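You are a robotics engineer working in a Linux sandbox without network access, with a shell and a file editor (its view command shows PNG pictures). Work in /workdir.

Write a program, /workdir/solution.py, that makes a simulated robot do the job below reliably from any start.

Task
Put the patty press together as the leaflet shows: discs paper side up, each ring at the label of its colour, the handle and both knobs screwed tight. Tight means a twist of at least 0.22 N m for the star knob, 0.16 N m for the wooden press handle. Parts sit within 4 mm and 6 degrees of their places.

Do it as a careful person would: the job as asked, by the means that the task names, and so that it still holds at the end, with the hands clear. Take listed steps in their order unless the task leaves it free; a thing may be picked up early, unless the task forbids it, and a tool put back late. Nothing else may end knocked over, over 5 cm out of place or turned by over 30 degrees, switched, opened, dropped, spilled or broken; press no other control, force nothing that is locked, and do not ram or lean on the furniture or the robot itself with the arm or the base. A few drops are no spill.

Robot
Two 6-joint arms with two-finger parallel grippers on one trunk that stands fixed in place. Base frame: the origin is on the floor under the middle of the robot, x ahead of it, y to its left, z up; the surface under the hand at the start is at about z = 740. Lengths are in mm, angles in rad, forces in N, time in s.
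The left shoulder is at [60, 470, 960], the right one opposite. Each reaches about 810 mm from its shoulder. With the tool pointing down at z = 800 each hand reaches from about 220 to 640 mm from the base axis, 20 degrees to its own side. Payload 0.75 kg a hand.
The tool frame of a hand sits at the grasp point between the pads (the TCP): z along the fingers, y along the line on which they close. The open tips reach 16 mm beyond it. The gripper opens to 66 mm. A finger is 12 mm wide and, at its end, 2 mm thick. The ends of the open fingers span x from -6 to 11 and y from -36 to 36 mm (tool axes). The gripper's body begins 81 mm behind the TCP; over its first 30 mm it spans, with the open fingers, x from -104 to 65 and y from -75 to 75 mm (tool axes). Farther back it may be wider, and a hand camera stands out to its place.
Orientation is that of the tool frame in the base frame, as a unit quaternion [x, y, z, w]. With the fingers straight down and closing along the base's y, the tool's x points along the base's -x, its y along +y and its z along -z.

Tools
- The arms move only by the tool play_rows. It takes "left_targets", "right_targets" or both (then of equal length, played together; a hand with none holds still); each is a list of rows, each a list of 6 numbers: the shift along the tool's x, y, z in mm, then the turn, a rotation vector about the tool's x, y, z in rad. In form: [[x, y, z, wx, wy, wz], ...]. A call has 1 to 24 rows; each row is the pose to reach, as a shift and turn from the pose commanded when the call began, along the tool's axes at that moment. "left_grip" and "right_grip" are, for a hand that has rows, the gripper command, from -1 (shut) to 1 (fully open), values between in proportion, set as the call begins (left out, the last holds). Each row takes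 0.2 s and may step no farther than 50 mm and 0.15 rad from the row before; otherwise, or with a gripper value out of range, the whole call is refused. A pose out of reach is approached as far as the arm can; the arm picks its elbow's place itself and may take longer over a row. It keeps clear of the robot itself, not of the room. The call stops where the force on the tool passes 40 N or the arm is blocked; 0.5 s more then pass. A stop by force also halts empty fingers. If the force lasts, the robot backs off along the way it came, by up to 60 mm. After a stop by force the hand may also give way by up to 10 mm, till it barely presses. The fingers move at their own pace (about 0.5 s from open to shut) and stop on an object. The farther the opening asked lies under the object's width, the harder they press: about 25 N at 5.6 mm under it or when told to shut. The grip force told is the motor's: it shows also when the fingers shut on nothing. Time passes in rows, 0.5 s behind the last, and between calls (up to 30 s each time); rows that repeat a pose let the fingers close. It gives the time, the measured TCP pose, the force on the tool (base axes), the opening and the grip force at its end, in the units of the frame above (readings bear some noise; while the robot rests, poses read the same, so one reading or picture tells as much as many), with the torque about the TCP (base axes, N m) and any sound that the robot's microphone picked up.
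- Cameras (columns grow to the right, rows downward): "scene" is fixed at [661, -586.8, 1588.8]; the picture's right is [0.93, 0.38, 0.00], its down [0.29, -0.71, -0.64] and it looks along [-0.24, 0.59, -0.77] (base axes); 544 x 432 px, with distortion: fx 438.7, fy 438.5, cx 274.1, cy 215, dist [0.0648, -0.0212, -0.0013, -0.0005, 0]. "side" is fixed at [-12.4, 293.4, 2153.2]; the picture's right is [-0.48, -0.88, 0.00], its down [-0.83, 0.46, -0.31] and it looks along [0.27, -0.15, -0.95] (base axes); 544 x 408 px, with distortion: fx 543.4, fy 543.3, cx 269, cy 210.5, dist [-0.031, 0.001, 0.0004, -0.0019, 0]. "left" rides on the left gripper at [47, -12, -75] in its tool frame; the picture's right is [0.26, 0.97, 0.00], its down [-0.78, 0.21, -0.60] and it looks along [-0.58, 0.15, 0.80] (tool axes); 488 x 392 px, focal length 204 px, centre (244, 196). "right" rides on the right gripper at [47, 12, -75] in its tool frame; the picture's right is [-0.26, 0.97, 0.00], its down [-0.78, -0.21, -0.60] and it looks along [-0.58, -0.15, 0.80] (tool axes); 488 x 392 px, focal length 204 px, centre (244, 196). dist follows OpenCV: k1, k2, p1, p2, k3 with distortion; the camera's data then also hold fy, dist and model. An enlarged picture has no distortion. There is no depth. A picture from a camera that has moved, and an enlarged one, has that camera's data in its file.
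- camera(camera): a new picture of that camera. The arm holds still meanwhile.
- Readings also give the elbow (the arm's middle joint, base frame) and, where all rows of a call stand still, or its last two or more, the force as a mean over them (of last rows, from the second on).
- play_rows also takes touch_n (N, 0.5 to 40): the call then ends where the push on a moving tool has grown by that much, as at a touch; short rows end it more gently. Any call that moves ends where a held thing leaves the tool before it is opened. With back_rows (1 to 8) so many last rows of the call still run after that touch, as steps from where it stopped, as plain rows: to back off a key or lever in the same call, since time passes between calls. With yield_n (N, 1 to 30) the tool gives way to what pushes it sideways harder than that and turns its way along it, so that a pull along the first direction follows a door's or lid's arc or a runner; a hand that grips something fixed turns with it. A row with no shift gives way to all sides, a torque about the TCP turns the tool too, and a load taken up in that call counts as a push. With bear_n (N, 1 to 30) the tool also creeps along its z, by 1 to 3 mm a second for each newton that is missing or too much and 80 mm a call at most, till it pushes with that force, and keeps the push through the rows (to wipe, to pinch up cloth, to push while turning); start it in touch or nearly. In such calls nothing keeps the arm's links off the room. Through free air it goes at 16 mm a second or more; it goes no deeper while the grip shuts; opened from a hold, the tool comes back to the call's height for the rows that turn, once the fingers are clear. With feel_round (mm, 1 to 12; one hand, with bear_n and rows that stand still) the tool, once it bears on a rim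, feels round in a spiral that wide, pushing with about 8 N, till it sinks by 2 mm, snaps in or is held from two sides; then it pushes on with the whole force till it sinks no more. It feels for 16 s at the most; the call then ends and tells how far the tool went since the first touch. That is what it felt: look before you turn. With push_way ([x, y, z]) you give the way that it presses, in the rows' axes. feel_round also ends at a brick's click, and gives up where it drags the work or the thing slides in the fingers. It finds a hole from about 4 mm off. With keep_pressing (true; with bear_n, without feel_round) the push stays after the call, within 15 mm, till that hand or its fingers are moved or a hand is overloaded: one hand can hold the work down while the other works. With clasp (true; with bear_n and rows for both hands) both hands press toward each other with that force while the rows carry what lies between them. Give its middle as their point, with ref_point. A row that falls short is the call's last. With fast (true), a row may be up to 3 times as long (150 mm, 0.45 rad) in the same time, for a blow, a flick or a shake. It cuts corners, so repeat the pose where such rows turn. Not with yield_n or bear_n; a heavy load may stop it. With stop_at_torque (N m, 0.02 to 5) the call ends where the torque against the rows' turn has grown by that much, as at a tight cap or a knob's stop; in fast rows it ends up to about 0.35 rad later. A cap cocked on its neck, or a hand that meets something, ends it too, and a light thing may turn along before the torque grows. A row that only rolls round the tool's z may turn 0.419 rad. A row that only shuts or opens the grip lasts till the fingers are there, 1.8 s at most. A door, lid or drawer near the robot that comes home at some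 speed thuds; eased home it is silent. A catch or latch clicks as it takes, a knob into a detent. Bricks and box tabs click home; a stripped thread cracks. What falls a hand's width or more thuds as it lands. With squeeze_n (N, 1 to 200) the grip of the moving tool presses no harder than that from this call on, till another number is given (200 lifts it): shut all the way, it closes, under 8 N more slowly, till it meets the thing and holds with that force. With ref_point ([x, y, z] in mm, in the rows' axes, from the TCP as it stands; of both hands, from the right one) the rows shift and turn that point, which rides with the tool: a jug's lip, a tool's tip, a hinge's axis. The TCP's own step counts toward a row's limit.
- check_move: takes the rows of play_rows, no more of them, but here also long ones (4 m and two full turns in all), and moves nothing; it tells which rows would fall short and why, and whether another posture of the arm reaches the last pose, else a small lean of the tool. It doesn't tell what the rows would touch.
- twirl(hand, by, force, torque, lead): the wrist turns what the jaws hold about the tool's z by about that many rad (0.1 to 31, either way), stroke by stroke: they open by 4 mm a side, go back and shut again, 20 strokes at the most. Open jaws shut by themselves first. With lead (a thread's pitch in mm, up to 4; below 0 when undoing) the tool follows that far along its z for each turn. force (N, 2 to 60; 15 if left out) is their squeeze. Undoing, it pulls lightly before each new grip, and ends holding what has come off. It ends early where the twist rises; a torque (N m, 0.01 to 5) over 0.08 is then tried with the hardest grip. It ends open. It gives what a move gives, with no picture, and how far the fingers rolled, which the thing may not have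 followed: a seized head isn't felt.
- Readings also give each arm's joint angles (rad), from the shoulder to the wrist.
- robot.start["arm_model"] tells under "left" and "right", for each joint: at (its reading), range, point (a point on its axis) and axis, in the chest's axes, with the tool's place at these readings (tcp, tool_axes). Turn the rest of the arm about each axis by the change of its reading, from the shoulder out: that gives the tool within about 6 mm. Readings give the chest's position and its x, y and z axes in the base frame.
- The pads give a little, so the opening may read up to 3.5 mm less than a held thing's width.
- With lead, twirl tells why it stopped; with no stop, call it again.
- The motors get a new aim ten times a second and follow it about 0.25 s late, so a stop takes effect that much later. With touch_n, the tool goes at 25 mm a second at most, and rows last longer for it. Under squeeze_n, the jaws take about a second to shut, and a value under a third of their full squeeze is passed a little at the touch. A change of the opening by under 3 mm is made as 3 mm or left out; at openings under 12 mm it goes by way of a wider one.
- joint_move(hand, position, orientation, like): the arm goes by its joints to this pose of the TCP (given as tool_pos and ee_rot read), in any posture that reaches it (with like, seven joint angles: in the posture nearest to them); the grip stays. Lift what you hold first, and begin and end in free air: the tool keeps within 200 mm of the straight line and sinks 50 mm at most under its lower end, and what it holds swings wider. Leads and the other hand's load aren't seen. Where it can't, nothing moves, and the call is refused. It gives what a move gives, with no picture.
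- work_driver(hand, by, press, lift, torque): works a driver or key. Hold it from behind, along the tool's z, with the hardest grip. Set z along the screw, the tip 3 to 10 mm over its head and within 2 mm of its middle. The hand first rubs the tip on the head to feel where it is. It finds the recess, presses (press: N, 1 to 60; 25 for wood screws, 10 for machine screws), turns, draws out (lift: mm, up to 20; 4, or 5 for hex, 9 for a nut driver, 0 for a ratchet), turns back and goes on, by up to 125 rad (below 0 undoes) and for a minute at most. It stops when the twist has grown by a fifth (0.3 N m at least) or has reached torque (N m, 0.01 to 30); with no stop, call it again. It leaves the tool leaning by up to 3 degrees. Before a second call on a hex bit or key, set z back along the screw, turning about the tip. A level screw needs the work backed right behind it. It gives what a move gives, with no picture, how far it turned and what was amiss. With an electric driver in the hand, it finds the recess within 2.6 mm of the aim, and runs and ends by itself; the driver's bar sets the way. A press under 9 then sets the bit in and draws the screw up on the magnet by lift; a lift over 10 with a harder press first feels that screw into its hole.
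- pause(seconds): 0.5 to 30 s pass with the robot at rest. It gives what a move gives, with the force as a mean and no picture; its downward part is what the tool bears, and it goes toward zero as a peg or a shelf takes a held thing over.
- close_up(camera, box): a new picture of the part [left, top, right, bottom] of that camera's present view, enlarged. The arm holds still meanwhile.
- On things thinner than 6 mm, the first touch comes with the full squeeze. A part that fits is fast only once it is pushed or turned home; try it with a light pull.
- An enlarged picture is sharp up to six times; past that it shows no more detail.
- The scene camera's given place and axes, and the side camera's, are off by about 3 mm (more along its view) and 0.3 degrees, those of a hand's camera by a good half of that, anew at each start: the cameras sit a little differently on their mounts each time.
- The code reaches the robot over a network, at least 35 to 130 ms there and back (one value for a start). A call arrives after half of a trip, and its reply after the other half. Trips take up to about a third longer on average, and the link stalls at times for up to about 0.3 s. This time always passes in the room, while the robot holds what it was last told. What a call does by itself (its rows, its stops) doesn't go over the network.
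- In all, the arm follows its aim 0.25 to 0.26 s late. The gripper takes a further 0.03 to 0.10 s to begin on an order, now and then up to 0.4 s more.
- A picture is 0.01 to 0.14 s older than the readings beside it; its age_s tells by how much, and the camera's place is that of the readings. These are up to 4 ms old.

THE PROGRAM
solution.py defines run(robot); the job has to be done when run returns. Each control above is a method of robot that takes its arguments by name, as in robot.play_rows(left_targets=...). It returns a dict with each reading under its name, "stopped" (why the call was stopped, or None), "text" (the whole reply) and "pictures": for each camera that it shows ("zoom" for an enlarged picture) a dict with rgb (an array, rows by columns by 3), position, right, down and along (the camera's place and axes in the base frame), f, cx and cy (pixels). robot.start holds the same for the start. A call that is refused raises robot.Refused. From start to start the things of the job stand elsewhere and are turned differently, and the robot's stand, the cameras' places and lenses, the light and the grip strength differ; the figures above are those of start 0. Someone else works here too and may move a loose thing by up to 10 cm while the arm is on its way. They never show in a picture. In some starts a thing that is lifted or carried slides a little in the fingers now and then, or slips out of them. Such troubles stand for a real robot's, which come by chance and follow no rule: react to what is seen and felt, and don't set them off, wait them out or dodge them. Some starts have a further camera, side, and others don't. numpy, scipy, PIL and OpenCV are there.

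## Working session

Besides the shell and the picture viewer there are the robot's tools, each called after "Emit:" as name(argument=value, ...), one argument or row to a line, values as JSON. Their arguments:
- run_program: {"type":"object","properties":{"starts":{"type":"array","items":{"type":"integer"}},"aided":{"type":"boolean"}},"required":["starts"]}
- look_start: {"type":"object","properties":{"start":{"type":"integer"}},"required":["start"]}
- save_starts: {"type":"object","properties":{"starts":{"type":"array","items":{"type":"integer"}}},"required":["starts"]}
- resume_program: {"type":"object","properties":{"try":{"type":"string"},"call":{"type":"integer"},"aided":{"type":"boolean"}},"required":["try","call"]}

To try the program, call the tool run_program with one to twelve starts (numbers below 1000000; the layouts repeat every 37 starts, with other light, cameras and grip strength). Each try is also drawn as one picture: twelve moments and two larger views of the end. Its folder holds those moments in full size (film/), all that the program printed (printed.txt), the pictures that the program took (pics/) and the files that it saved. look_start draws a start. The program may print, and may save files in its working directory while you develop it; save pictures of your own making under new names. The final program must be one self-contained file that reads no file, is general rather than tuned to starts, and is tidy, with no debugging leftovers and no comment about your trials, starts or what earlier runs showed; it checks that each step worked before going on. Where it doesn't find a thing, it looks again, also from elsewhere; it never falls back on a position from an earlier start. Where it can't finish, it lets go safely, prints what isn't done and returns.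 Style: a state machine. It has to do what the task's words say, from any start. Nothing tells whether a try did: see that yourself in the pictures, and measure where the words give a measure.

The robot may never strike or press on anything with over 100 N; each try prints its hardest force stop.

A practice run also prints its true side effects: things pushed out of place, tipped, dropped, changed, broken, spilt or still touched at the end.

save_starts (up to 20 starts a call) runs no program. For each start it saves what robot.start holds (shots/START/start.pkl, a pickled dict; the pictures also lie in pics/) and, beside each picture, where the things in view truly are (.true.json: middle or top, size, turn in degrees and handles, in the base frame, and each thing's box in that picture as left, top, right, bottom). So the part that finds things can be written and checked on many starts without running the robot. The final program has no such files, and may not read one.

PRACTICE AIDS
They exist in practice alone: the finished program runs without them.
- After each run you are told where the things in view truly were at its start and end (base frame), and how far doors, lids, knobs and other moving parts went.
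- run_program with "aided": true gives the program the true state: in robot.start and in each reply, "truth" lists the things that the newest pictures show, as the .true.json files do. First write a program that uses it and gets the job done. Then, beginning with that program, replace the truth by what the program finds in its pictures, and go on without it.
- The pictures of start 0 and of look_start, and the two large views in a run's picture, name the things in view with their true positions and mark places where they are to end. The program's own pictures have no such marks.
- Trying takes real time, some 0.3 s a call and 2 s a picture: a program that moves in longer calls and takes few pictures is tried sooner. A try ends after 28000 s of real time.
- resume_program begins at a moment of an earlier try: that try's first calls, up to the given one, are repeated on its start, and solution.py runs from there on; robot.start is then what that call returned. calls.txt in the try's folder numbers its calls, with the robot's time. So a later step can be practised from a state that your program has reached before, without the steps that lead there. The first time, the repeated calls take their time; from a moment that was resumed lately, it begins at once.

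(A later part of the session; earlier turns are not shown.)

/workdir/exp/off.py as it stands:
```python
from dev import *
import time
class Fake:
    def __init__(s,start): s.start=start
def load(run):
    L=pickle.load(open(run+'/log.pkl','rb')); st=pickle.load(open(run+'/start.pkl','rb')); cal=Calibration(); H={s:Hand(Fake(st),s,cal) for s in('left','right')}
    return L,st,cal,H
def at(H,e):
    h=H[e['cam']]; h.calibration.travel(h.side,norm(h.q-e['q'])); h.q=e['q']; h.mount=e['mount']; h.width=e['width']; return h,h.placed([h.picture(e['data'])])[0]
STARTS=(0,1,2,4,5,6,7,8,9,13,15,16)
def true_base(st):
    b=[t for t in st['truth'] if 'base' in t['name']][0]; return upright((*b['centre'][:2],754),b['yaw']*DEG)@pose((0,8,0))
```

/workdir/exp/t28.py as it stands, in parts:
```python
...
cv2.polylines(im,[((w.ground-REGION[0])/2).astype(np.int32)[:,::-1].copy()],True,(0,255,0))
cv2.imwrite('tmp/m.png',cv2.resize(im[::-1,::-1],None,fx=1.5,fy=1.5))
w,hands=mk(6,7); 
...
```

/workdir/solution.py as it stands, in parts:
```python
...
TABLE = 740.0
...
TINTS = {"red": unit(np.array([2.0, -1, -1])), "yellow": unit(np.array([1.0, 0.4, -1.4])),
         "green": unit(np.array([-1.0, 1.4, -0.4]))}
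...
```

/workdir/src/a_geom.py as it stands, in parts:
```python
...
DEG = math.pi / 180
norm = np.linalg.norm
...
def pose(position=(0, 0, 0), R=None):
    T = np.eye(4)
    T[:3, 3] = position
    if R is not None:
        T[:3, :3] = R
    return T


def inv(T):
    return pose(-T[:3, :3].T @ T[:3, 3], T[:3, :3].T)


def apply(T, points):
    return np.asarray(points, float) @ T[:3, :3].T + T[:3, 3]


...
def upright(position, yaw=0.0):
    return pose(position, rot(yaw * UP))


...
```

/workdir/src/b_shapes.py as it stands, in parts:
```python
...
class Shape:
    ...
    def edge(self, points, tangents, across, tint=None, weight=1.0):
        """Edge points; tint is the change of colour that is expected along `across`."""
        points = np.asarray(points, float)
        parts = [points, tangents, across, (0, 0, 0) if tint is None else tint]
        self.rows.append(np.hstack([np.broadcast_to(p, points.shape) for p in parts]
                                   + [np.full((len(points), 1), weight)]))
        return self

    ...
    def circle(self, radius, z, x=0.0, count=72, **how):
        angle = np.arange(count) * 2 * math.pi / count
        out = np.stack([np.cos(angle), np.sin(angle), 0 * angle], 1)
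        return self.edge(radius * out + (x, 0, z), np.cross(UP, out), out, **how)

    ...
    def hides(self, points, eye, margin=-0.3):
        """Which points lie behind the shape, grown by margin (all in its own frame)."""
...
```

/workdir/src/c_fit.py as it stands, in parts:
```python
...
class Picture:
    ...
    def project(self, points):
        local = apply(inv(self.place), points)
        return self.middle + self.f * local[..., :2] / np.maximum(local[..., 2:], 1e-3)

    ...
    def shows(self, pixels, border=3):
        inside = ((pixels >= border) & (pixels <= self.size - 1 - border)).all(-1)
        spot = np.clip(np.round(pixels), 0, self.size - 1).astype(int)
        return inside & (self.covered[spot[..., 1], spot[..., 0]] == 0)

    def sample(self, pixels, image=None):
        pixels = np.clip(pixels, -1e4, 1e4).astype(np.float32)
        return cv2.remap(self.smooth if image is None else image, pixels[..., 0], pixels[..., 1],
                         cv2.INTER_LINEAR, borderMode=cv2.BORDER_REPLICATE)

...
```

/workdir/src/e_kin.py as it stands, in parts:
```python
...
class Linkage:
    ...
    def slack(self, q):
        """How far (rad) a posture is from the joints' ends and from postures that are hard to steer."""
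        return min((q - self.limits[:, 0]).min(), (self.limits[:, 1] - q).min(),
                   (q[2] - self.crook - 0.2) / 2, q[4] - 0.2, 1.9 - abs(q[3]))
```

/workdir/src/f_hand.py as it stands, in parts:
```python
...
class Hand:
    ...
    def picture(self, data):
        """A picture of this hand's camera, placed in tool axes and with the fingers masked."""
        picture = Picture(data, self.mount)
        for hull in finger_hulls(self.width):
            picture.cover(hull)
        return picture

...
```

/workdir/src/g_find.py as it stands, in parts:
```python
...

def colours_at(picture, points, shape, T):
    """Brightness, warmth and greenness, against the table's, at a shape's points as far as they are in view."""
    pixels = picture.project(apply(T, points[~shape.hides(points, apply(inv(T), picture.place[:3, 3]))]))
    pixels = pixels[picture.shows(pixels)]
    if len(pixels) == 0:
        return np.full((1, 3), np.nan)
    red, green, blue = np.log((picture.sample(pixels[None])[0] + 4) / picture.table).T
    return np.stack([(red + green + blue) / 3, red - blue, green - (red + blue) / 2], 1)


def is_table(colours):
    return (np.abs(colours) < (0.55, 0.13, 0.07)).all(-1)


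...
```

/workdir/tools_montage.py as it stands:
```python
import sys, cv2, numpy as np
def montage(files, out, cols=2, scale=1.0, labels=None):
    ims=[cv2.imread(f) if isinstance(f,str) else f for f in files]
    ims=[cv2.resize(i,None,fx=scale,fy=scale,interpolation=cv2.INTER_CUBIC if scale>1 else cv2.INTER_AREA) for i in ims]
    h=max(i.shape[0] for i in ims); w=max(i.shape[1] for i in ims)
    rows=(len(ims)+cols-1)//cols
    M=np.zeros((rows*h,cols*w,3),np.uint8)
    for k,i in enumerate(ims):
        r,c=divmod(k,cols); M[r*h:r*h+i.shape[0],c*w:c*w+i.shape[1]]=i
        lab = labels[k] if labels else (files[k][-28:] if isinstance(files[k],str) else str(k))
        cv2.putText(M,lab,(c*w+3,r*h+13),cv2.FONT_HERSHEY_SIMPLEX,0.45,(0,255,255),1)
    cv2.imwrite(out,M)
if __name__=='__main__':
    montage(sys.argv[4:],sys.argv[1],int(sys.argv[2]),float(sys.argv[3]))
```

```bash
cd /workdir && cat exp/e5.py exp/e6.py exp/e7.py exp/e8.py exp/e9.py; ls runs; ls runs/014_start0 runs/014_start0/* | head -50; nproc; free -g
```

```text
def pick(h,kind,p,r,H,tip,opening=66,yaw=None,lean=0,squeeze=200):
    robot=h.robot; robot.tag='pick '+kind
    T=upright((p[0],p[1],740)); yaw=radial(h,p) if yaw is None else yaw; R=pointing(yaw,lean); pad=np.array([3,0,12.])
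    G=lambda T,up:pose(T[:3,3]+(tip+4+up)*UP-R@pad,R)
    h.glide(shifted(h.T,max(0,900-h.T[2,3])*UP)); h.sweep_to(G(T,150),width=opening); h.glide(G(T,H+12-tip))
    T=see_part(h,kind,T,r,H,starts=[T@upright((0,0,0),a*DEG) for a in range(0,60,10)] if kind=='knob' else None); tell(robot,kind,p)
    if kind=='knob':
        k=heading(T[:,0]); yaw+=wrap(6*(k-yaw))/6; R=pointing(yaw,lean)
    h.glide(G(T,H+4-tip),step=4); print('   trim',h.trim(pad,T[:3,3])); h.glide(G(T,0),step=5); print('   at',(h.T-G(T,0))[:3,3])
    h.grip(0,squeeze_n=squeeze); h.grip(0); show(h,'   gripped')
    held=inv(h.T)@T; h.glide(shifted(h.pose_at(h.goal),30*UP),step=10)
    return in_hand(h,kind,held,r,H)
def in_hand(h,kind,held,r,H):
    pic=h.look_at(around(held,r+3,H)); f=search([pic],SH[kind],Fit(held,scatter(1.5,1,.02,.05)),reach=5)
    print('   in hand sup %.2f'%f.support,f.T[:3,3],change(held,f.T)*[1,1,1,57,57,57],'est',(h.T@f.T)[:3,3]); tell(h.robot,kind,h.T[:3,3]); return f.T
def hover(h,kind,held,x,z,off=(0,0),yaw=None):
    cal=h.calibration; h.robot.tag='place '+kind
    tgt=lambda:apply(cal.base,(x,0,z))+(*off,0)
    yaw=radial(h,tgt()) if yaw is None else yaw
    R=h.T[:3,:3]; R=rot(swing((R@held[:3,:3])[:,2],UP))@R; R=rot(wrap(yaw-heading(R[:,1])+math.pi/2)*UP)@R
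    G=lambda up:pose(tgt()+up*UP-R@held[:3,3],R)
    h.glide(shifted(h.T,max(0,930-h.T[2,3])*UP)); h.sweep_to(pose((*G(0)[:2,3],max(930,G(40)[2,3])),R)); h.glide(G(25))
    see_base(h,[(SH[kind],h.T@held,1.5)]); h.glide(G(5),step=4); see_base(h,[(SH[kind],h.T@held,1.5)])
    print('   trim',h.trim(held[:3,3],tgt()),'est',(h.T@held)[:3,3],'tgt',tgt()); h.look(); tell(h.robot,kind,tgt())
def down(h,held,dz,n):
    for k in range(n):
        h.glide(shifted(h.pose_at(h.goal),-dz*UP),step=3); print('   down',apply(inv(h.calibration.base),(h.T@held)[:3,3]),'F',h.force)
def leave(h,kind,w=66):
    h.grip(w); h.glide(shifted(h.T,45*UP),step=10); h.look(); tell(h.robot,kind,h.T[:3,3])
def run(robot):
    robot,cal,L,R=setup(robot); T0=list(robot.truth)
    def where(n,k=0): return np.array([t for t in T0 if n in t['name']][k]['centre'])
    try:
        park(R); calibrate(L); print(cal.x*1000)
        held=pick(L,'disc',where('disc'),25,9,2); hover(L,'disc',held,-78,5); down(L,held,3,6); leave(L,'disc')
        held=pick(L,'ring',where('yellow'),29.5,26,12); hover(L,'ring',held,-78,9); down(L,held,4,6); leave(L,'ring')
        held=pick(L,'follower',where('follower'),25,36,20); hover(L,'follower',held,-78,26); down(L,held,5,6); leave(L,'follower',40)
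        park(L); calibrate(R)
        held=pick(R,'knob',where('knob'),19,24,9); hover(R,'knob',held,137,102); down(R,held,3,6)
        for k in range(3):
            r=robot.twirl(hand='right',by=6.28,lead=1.5); print(r['text']); R.take(r); R.look(); tell(robot,'knob',R.T[:3,3])
    finally: save()
def run(robot):
    robot,cal,L,R=setup(robot)
    try:
        park(R)
        c=cal.base[:3,3]; W=np.eye(6)[5]*.05
        for p,lean in (((c[0]-30,c[1]+80,880),15),):
            T=pose(p,pointing(radial(L,p),lean*DEG)); L.sweep_to(shifted(T,40*UP)); L.glide(T,step=10); L.send([L.command+W,L.command,L.command])
            for j,amp,n in ((0,1.5,8),(1,4,10),(2,3,8),(3,2,6),(4,2,8),(5,2,5)):
                robot.tag='loop%d'%j; e=np.eye(6)[j]*amp/1000
                for sg in [-1]*n+[1]*(n+2)+[-1]*2:
                    q=L.command+sg*e; L.send([q+W,q,q])
    finally: save()
def stroke(h,held,angle,parts,pitch=1.5,**o):
    for k in range(parts):
        G=h.pose_at(h.goal); c=(G@held)[:3,3]; n=max(1,math.ceil(abs(angle/parts)/.12))
        ok=h.follow([h.angles_for(shifted(turned(G,angle/parts*(i+1)/n*UP,c),pitch*angle/parts*(i+1)/n/6.283*UP)) for i in range(n)],**o)
        print('    q6 %.2f lag6 %.0f'%(h.q[5],(h.command-h.q)[5]*1000),'z %.1f'%(h.T@held)[2,3],'F',h.force,'M',h.torque,h.width,h.reply.get('sounds') or h.reply.get('sound') or '')
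        if not ok: return False
    return True
def run(robot):
    robot,cal,L,R=setup(robot); T0=list(robot.truth)
    def where(n,k=0): return np.array([t for t in T0 if n in t['name']][k]['centre'])
    try:
        park(L); calibrate(R)
        held=pick(R,'knob',where('knob'),19,24,9); hover(R,'knob',held,137,103,yaw=radial(R,apply(cal.base,(137,0,0)))+1.0); down(R,held,3.5,4); print(list(R.reply))
        for k in range(22):
            print('stroke',k); G=R.pose_at(R.goal)
            stroke(R,held,-2.094,2,stop_at_torque=.8); 
            if 'ound' in R.reply['text']: print(R.reply['text'][-300:])
            z=(R.T@held)[2,3]; R.grip(50); R.look(); tell(robot,'knob',R.T[:3,3])
            G=shifted(G,(z-G[2,3]+(G[2,3]-(G@held)[2,3]))*UP); R.glide(G); R.grip(0); R.glide(shifted(G,-3*UP))
    finally: save()
def run(robot):
    robot,cal,L,R=setup(robot); robot.tag='survey'
    try:
        for h,g in ((R,-1),(L,1)): h.sweep_to(pose((310,480*g,1020),pointing(0)))
        robot.camera(camera='scene')
        for h,g in ((L,1),(R,-1)):
            for k,(x,y,z,yaw,lean) in enumerate(((400,480,960,0,-25),(440,250,960,-20,-20),(400,60,960,-40,-10),(370,-60,980,-45,15),(530,300,980,-15,5))):
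                h.sweep_to(pose((x,y*g,z),pointing(yaw*g*DEG,lean*DEG)))
                if k==0: print(h.find_mount())
                print(k,h.link.slack(h.q)); h.look()
            c=cal.base[:3,3]
            for k,(d,dy,lean) in enumerate((((-110,110,190),0,15),((-140,60,150),.5,25))):
                p=c+np.array(d)*(1,g,1); T=pose(p,pointing(radial(h,c)+dy*g,lean*DEG))
                if h.link.slack(h.angles_for(T))>0: h.sweep_to(T); see_base(h,first=True)
            h.sweep_to(pose((310,480*g,1020),pointing(0)))
    finally: save(); pickle.dump((cal.x,robot.start['truth']),open('cal.pkl','wb'))
def views(h,name,p,r,H):
    robot=h.robot; p=np.array([*p,740.]); T=upright(p)
    for yaw,lean,up,back in ((0,-20,60,10),(-.7,0,45,0),(.7,0,45,0),(0,25,25,25),(.5,42,18,45),(-.5,42,18,45)):
        y=radial(h,p)+yaw; G=pose(p+(H+up)*UP-back*level(y),pointing(y,lean*DEG))
        if h.link.slack(h.angles_for(G))<0: continue
        h.sweep_to(shifted(G,50*UP)); h.glide(G); robot.tag=name; h.look_at(around(inv(h.T)@T,r+3,H)); h.glide(shifted(G,50*UP))
    h.glide(shifted(h.T,60*UP))
def run(robot):
    robot,cal,L,R=setup(robot)
    try:
        park(R); calibrate(L); views(L,'follower',(515,260),25,36); views(L,'disc',(338,406),25,9); park(L)
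        calibrate(R); views(R,'spring',(274,-159),10,30); views(R,'handle',(445,-268),28,36); views(R,'sleeve',(382,-221),11,46)
    finally: save()
002_start0
003_start3
004_start0
005_start15
006_start0
007_start0
007_start13
008_start0
009_start0
010_start0
011_start0
012_start15
012_start3
013_start0
014_start0
014_start1
014_start13
014_start15
014_start16
014_start2
014_start4
014_start5
014_start6
014_start7
014_start8
014_start9
runs/014_start0/calls.txt
runs/014_start0/film.png
runs/014_start0/log.pkl
runs/014_start0/moves.pkl
runs/014_start0/printed.txt
runs/014_start0/solution.py
runs/014_start0/start.pkl

runs/014_start0:
calls.txt
film
film.png
log.pkl
moves.pkl
pics
printed.txt
solution.py
start.pkl

runs/014_start0/film:
00_0s.png
01_8s.png
02_8s.png
03_8s.png
04_15s.png
05_15s.png
06_22s.png
07_22s.png
08_28s.png
09_36s.png
10_36s.png
11_36s.png

runs/014_start0/pics:
000_left.json
000_left.png
000_right.json
000_right.png
000_scene.json
000_scene.png
000_side.json
000_side.png
004_scene.json
004_scene.png
006_zoom.json
006_zoom.png
007_left.json
007_left.png
009_left.json
009_left.png
2
               total        used        free      shared  buff/cache   available
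Mem:               3           0           3           0           0           3
Swap:              0           0           0
```

View /workdir/start0/pics/000_scene.png

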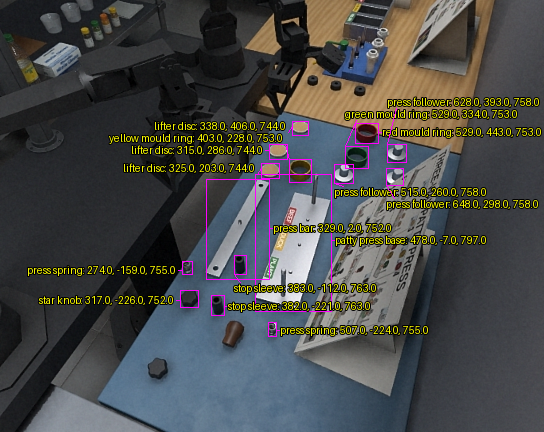

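```bash
cd /workdir && cat > exp/t29.py <<'E'
from dev import *
for n in range(20):
    st=pickle.load(open(f'shots/{n}/start.pkl','rb')); d=st['pictures']['scene']
    f=glob.glob(f'shots/{n}/pics/*scene.true.json')[0]; tr=json.load(open(f)); tr=tr if isinstance(tr,list) else list(tr.values())[0]
    b=[t for t in tr if 'base' in t['name']][0]; B=upright((*b['centre'][:2],754),b['yaw']*DEG)@pose((0,8,0))
    R=np.array([d['right'],d['down'],d['along']]); out=[]
    for x in (-78,0,78):
        P=apply(B,[(x+a,-44+c,0) for a in np.linspace(-20,20,9) for c in(-4,0,4)]); L=(P-d['position'])@R.T
        u=cv2.projectPoints(L,np.zeros(3),np.zeros(3),np.array([[d['f'],0,d['cx']],[0,d.get('fy',d['f']),d['cy']],[0,0,1.]]),np.array(d.get('dist',[0]*5),float))[0][:,0].astype(int)
        c=np.median(d['rgb'][u[:,1],u[:,0]].astype(float),0); out.append(max(TINTS,key=lambda k:TINTS[k]@(c-c.mean()))[0])
    print(n,''.join(out),b['centre'][:2],b['yaw'],end=' | ')
print([t for t in tr if 'bar' in t['name']])
E
./py exp/t29.py; for r in 010_start0 011_start0; do echo $r; tail -n 32 runs/$r/printed.txt | cut -c1-260; done
```

```text
010_start0
011_start0
stroke 14
    q6 0.05 lag6 7 z 787.7 F [-3.6 -4.1  1. ] M [0.02 0.22 0.03] 20.5 
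    q6 1.08 lag6 16 z 787.1 F [-8.  -8.2  5.6] M [ 0.6  -0.11  0.09] 20.5 
   truth ([496.0, -143.0, 855.0], [843.0, 867.0], 0, 33.0)
stroke 15
    q6 0.05 lag6 9 z 783.0 F [-9.2 -7.8  0. ] M [ 0.53 -0.07  0.01] 20.2 
    q6 1.09 lag6 14 z 782.6 F [-20.6 -18.5   5.1] M [ 0.75 -0.58  0.07] 20.0 
   truth ([496.0, -143.0, 855.0], [843.0, 867.0], 0, -88.0)
stroke 16
    q6 0.05 lag6 8 z 778.1 F [-8.1 -7.5  3.9] M [0.57 0.11 0.01] 18.4 
    q6 1.09 lag6 11 z 777.7 F [-21.3 -18.8   6.7] M [ 1.02 -0.82  0.06] 18.4 
   truth ([497.0, -143.0, 854.0], [842.0, 866.0], 0, 154.0)
stroke 17
    q6 0.04 lag6 10 z 773.1 F [-11.3  -9.6   0.4] M [ 0.48 -0.05  0.04] 18.4 
    q6 1.05 lag6 48 z 772.7 F [-19.1 -15.7   4.1] M [ 0.88 -0.98  0.49] 18.4 
   truth ([497.0, -144.0, 854.0], [842.0, 866.0], 0, 36.0)
stroke 18
STOP play_rows stopped in row 4 (right hand): the torque grew by the amount asked; the commanded pose is now the measured one
    q6 -0.85 lag6 0 z 768.8 F [7.9 7.8 0.3] M [-0.3   0.09 -0.28] 20.5 
   truth ([497.0, -144.0, 854.0], [842.0, 866.0], 0, 35.0)
stroke 19
STOP play_rows stopped in row 4 (right hand): the torque grew by the amount asked; the commanded pose is now the measured one
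    q6 -0.94 lag6 0 z 767.9 F [9.2 8.9 0.7] M [-0.29  0.14 -0.19] 18.6 
   truth ([497.0, -144.0, 854.0], [842.0, 866.0], 0, 33.0)
stroke 20
STOP play_rows stopped in row 4 (right hand): the torque grew by the amount asked; the commanded pose is now the measured one
    q6 -0.92 lag6 0 z 769.1 F [ 6.4  6.9 -0.3] M [-0.2   0.04 -0.19] 19.2 
   truth ([499.0, -144.0, 854.0], [842.0, 866.0], 0, 33.0)
stroke 21
STOP play_rows stopped in row 4 (right hand): the torque grew by the amount asked; the commanded pose is now the measured one
    q6 -0.95 lag6 0 z 768.1 F [8.1 8.2 1.2] M [-0.34  0.14 -0.21] 18.9 
   truth ([498.0, -144.0, 854.0], [842.0, 866.0], 0, 34.0)Traceback (most recent call last):
  File "/workdir/exp/t29.py", line 5, in <module>
    b=[t for t in tr if 'base' in t['name']][0]; B=upright((*b['centre'][:2],754),b['yaw']*DEG)@pose((0,8,0))
                  ^^
TypeError: 'float' object is not iterable
```

```bash
cd /workdir && head -c 900 shots/0/pics/*scene.true.json; echo; sed -i 's/else list(tr.values())\[0\]/else [v for v in tr.values() if isinstance(v,list)][0]/' exp/t29.py && ./py exp/t29.py; head -n 40 runs/011_start0/printed.txt | cut -c1-200
```

```text
{"time_s": 0.0, "things": [{"name": "patty press base", "centre": [478.0, -7.0, 797.0], "size": [320.0, 96.0, 114.0], "yaw": -85.0, "tilt": 0, "foot_top_z": [740.0, 854.0], "box": [255, 174, 331, 311]}, {"name": "lifter disc", "centre": [325.0, 203.0, 744.0], "size": [50.0, 50.0, 9.0], "yaw": -91.0, "tilt": 0, "foot_top_z": [740.0, 749.0], "box": [261, 163, 279, 178]}, {"name": "red mould ring", "centre": [529.0, 443.0, 753.0], "size": [59.0, 59.0, 26.0], "yaw": 151.0, "tilt": 0, "foot_top_z": [740.0, 766.0], "box": [355, 123, 378, 143]}, {"name": "press follower", "centre": [515.0, 260.0, 758.0], "size":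 [50.0, 50.0, 36.0], "yaw": 180.0, "tilt": 0, "foot_top_z": [740.0, 776.0], "box": [334, 164, 353, 183]}, {"name": "lifter disc", "centre": [315.0, 286.0, 744.0], "size": [50.0, 50.0, 9.0], "yaw": 29.0, "tilt": 0, "foot_top_z": [740.0, 749.0], "box": [269, 144, 287, 159]}, {"name": "yell
0 ryg [478.0, -7.0] -85.0 | 1 ryg [433.0, -48.0] -89.0 | 2 rrg [509.0, -43.0] -94.0 | 3 ryg [550.0, 35.0] -98.0 | 4 ryg [514.0, -9.0] -85.0 | 5 ryg [524.0, 9.0] -89.0 | 6 ryg [505.0, -80.0] -86.0 | 7 rrg [445.0, -11.0] -90.0 | 8 ryg [456.0, -97.0] 80.0 | 9 ggg [516.0, -134.0] -91.0 | 10 ryg [498.0, -53.0] -90.0 | 11 gyg [475.0, -57.0] -88.0 | 12 ryg [506.0, -23.0] -92.0 | 13 ryg [430.0, -49.0] 90.0 | 14 ryg [526.0, -11.0] -90.0 | 15 ryg [479.0, -221.0] -76.0 | 16 ryy [396.0, -47.0] 98.0 | 17 ryg [502.0, -7.0] -99.0 | 18 ryg [535.0, -11.0] -88.0 | 19 ryy [450.0, -95.0] -97.0 | [{'name': 'press bar', 'centre': [340.0, -50.0, 752.0], 'size': [310.0, 34.0, 24.0], 'yaw': -90.0, 'tilt': 0, 'foot_top_z': [740.0, 764.0], 'box': [241, 178, 256, 276]}]
mount True [ 48.07  13.21 -76.95]
   base sup 0.99 n 366 innov [-2.25  6.56  4.11  1.78  0.63 -0.48]
   base sup 0.99 n 320 innov [-0.97 -0.2   0.19 -0.05 -0.11  0.18]
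   base sup 0.99 n 531 innov [ 1.27 -0.41  0.12  0.2   0.05  0.01]
   see knob sup 0.79 [ 317.08 -225.62  739.87] was [ 317. -226.  740.]
   truth ([317.0, -226.0, 752.0], [740.0, 764.0], 0, -45.0)
   trim 0.2714140858063063
   at [-1.18 -0.53  0.27]
   gripped T [ 319.02 -225.4   763.88] F [2.6 2.8 6.1] M [-0.32  0.32  0.04] w 32.1 25.4
   in hand sup 0.78 [ 1.02 -0.02 24.31] [-0.96 -0.44  0.3  -0.23  0.05 -0.39] est [ 320.38 -224.47  773.37]
   truth ([320.0, -224.0, 786.0], [774.0, 798.0], 1, -45.0)
   base sup 0.99 n 286 innov [-0.08 -0.18 -0.65 -0.03 -0.05  0.05]
   base sup 1.00 n 263 innov [ 0.08 -0.02  0.21  0.08  0.01 -0.01]
   trim 0.3875943103307147 est [ 497.6  -143.38  853.02] tgt [ 497.98 -143.46  857.  ]
   truth ([499.0, -143.0, 865.0], [853.0, 878.0], 1, 33.0)
   down [137.22  -0.3   98.07] F [0.7 0.3 1.7]
   down [136.96  -0.5   96.79] F [4.4 2.3 4.6]
   down [136.89  -0.41  96.62] F [ 6.4  4.1 10.2]
   down [136.94  -0.11  96.48] F [-1.3 -1.4 11.1]
['stopped', 'text', 'clock', 'left_tool_pos', 'left_ee_rot', 'left_ft_force', 'left_wrist_torque', 'left_gripper_width', 'left_grasp_force', 'left_joint angles', 'left_elbow', 'right_tool_pos', 'right
stroke 0
    q6 0.05 lag6 6 z 850.2 F [-5.2 -5.1  6.4] M [0.3  0.5  0.05] 32.1 
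    q6 1.09 lag6 12 z 849.6 F [-18.3 -14.7   1.5] M [ 0.47 -0.34  0.1 ] 32.1 
   truth ([499.0, -143.0, 862.0], [850.0, 874.0], 0, -86.0)
stroke 1
    q6 0.05 lag6 8 z 847.7 F [-7.3 -5.8  0.9] M [0.14 0.11 0.01] 32.1 
    q6 1.09 lag6 13 z 847.4 F [-10.4 -10.8   1.8] M [-0.15 -0.46  0.06] 32.1 
   truth ([499.0, -143.0, 862.0], [850.0, 874.0], 0, 154.0)
stroke 2
    q6 0.05 lag6 6 z 843.3 F [-9.7 -8.3  0. ] M [ 0.33 -0.15  0.04] 31.9 
    q6 1.09 lag6 8 z 843.2 F [-14.1 -11.6   0.7] M [ 0.41 -0.38  0.07] 31.9 
   truth ([499.0, -143.0, 861.0], [849.0, 873.0], 0, 33.0)
stroke 3
    q6 0.05 lag6 6 z 838.8 F [-1.4 -2.3  0.1] M [0.39 0.04 0.03] 30.8 
    q6 1.08 lag6 15 z 838.2 F [-11.2 -11.    1.6] M [ 0.49 -0.33  0.08] 30.8 
   truth ([497.0, -143.0, 861.0], [849.0, 873.0], 0, -86.0)
stroke 4
    q6 0.04 lag6 9 z 834.5 F [3.9 0.8 3.6] M [-0.13  0.36  0.07] 29.4 
    q6 1.09 lag6 10 z 833.9 F [-10.2 -11.2   3. ] M [ 0.5  -0.23  0.06] 29.4 
   truth ([497.0, -143.0, 860.0], [848.0, 872.0], 0, 154.0)
```

```bash
cd /workdir && cat > exp/t30.py <<'E'
from dev import *
ims=[];ns=(2,7,9,11,16,19)
for n in ns:
    f=glob.glob(f'shots/{n}/pics/*scene.true.json')[0]; b=json.load(open(f))['things'][0]['box']; im=cv2.imread(f.replace('.true.json','.png'))
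    cx,cy=(b[0]+b[2])//2,(b[1]+b[3])//2; im=cv2.copyMakeBorder(im,100,100,100,100,0)[cy+10:cy+190,cx+10:cx+190]; ims.append(cv2.resize(im,None,fx=2.2,fy=2.2,interpolation=cv2.INTER_CUBIC))
montage(ims,'tmp/m.png',3,1,[str(n) for n in ns])
E
./py exp/t30.py
```

```text
(no output)
```

View /workdir/tmp/m.png

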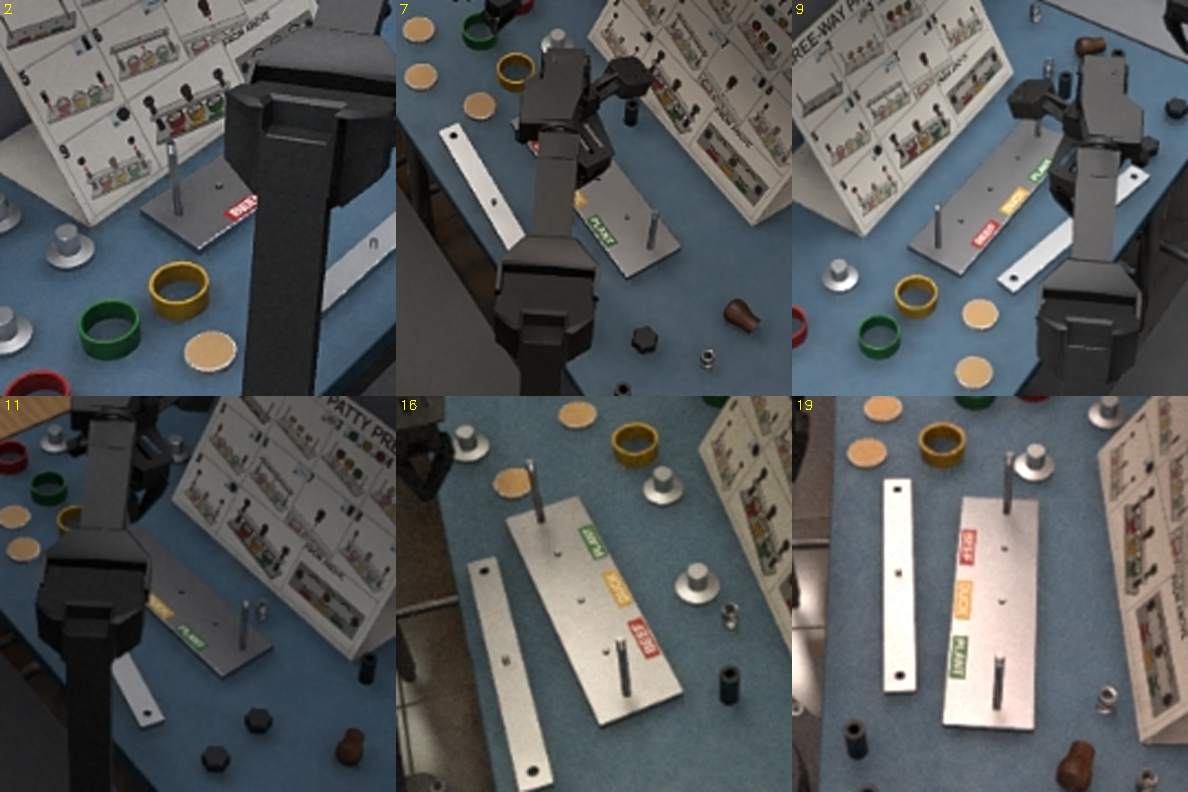

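```bash
cd /workdir && python3 - <<'E'
import re
def sub(f,a,b):
    s=open(f).read(); assert s.count(a)==1,(f,a,s.count(a)); open(f,'w').write(s.replace(a,b))
sub('src/e_kin.py','''        return min((q - self.limits[:, 0]).min(), (self.limits[:, 1] - q).min(),
                   (q[2] - self.crook - 0.2) / 2, q[4] - 0.2, 1.9 - abs(q[3]))''',
'''        ends = min((q - self.limits[:, 0]).min(), (self.limits[:, 1] - q).min())
        return min(3 * ends, (q[2] - self.crook - 0.2) / 2, q[4] - 0.2, 1.9 - abs(q[3]))''')
sub('src/g_find.py','''def colours_at(picture, points, shape, T):
    """Brightness, warmth and greenness, against the table's, at a shape's points as far as they are in view."""
    pixels = picture.project(apply(T, points[~shape.hides(points, apply(inv(T), picture.place[:3, 3]))]))
    pixels = pixels[picture.shows(pixels)]
    if len(pixels) == 0:
        return np.full((1, 3), np.nan)
    red, green, blue = np.log((picture.sample(pixels[None])[0] + 4) / picture.table).T
    return np.stack([(red + green + blue) / 3, red - blue, green - (red + blue) / 2], 1)
''','''def colours_in(picture, pixels):
    """Brightness, warmth and greenness against the table's, for an array of rows of pixels."""
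    red, green, blue = np.log((picture.sample(pixels) + 4) / picture.table).transpose(2, 0, 1)
    return np.stack([(red + green + blue) / 3, red - blue, green - (red + blue) / 2], -1)


def colours_at(picture, points, shape, T):
    """The colours at a shape's points, as far as they are in view."""
    pixels = picture.project(apply(T, points[~shape.hides(points, apply(inv(T), picture.place[:3, 3]))]))
    pixels = pixels[picture.shows(pixels)]
    return colours_in(picture, pixels[None])[0] if len(pixels) else np.full((1, 3), np.nan)
''')
s=open('src/g_find.py').read()
s+='''

class Ground:
    """The outline of the blue table top."""

    CELL = 6.0
    POINTS = np.stack(np.meshgrid(*map(np.arange, *REGION, (CELL, CELL)), TABLE, indexing="ij"), -1)[:, :, 0]

    def __init__(self):
        self.blue, self.outline = np.zeros(self.POINTS.shape[:2], np.uint8), None

    def take_in(self, picture):
        eye, pixels = picture.place[:3, 3], picture.project(self.POINTS)
        near = norm(self.POINTS - eye, axis=-1) < 1.9 * (eye[2] - TABLE)
        self.blue |= near & picture.shows(pixels) & is_table(colours_in(picture, pixels))
        _, labels, stats, _ = cv2.connectedComponentsWithStats(cv2.morphologyEx(self.blue, cv2.MORPH_OPEN, np.ones((4, 4))))
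        areas = np.r_[0, stats[1:, cv2.CC_STAT_AREA]]
        points = self.POINTS[areas[labels] > areas.max() / 6]
        if len(points):
            self.outline = cv2.convexHull(points[:, :2].astype(np.float32))[:, 0]

    def depth(self, point):
        """How far a point lies within the table's edge."""
        return cv2.pointPolygonTest(self.outline, (float(point[0]), float(point[1])), True)
'''
open('src/g_find.py','w').write(s)
E
cat > exp/t31.py <<'E'
from off import *
OUT=pickle.load(open('tmp/survey.pkl','rb')); ims=[]
for n,(pics,truth,B) in OUT.items():
    g=Ground()
    for p in pics: g.take_in(p)
    im=cv2.cvtColor(g.blue*160,cv2.COLOR_GRAY2BGR); im=cv2.resize(im,None,fx=2,fy=2,interpolation=cv2.INTER_NEAREST)
    cv2.polylines(im,[((g.outline-REGION[0])/3).astype(np.int32)[:,::-1].copy()],True,(0,255,0))
    for t in truth: cv2.circle(im,tuple(((np.array(t['centre'][:2])-REGION[0])/3).astype(int)[::-1].tolist()),2,(0,0,255),-1)
    ims.append(im[::-1,::-1].copy()); print(n,g.outline.min(0),g.outline.max(0),min(g.depth(t['centre']) for t in truth))
montage(ims,'tmp/m.png',3,1,[str(n) for n in OUT])
E
./py exp/t31.py
```

```text
0 [ 264. -460.] [798. 464.] 10.0
1 [ 210. -508.] [738. 422.] 64.0
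2 [ 252. -502.] [792. 416.] 15.399738104969755
4 [ 258. -454.] [792. 464.] 38.27943834230809
5 [ 300. -454.] [834. 464.] 0.4820660032558394
6 [ 306. -508.] [846. 410.] 7.0
7 [ 264. -460.] [798. 464.] 27.0
8 [ 258. -550.] [792. 368.] 30.0
9 [ 306. -556.] [840. 368.] 26.73240365933085
13 [ 258. -502.] [792. 422.] 39.87733014952248
15 [ 264. -562.] [798. 374.] 21.0
16 [ 258. -514.] [792. 422.] 32.006571448935276
```

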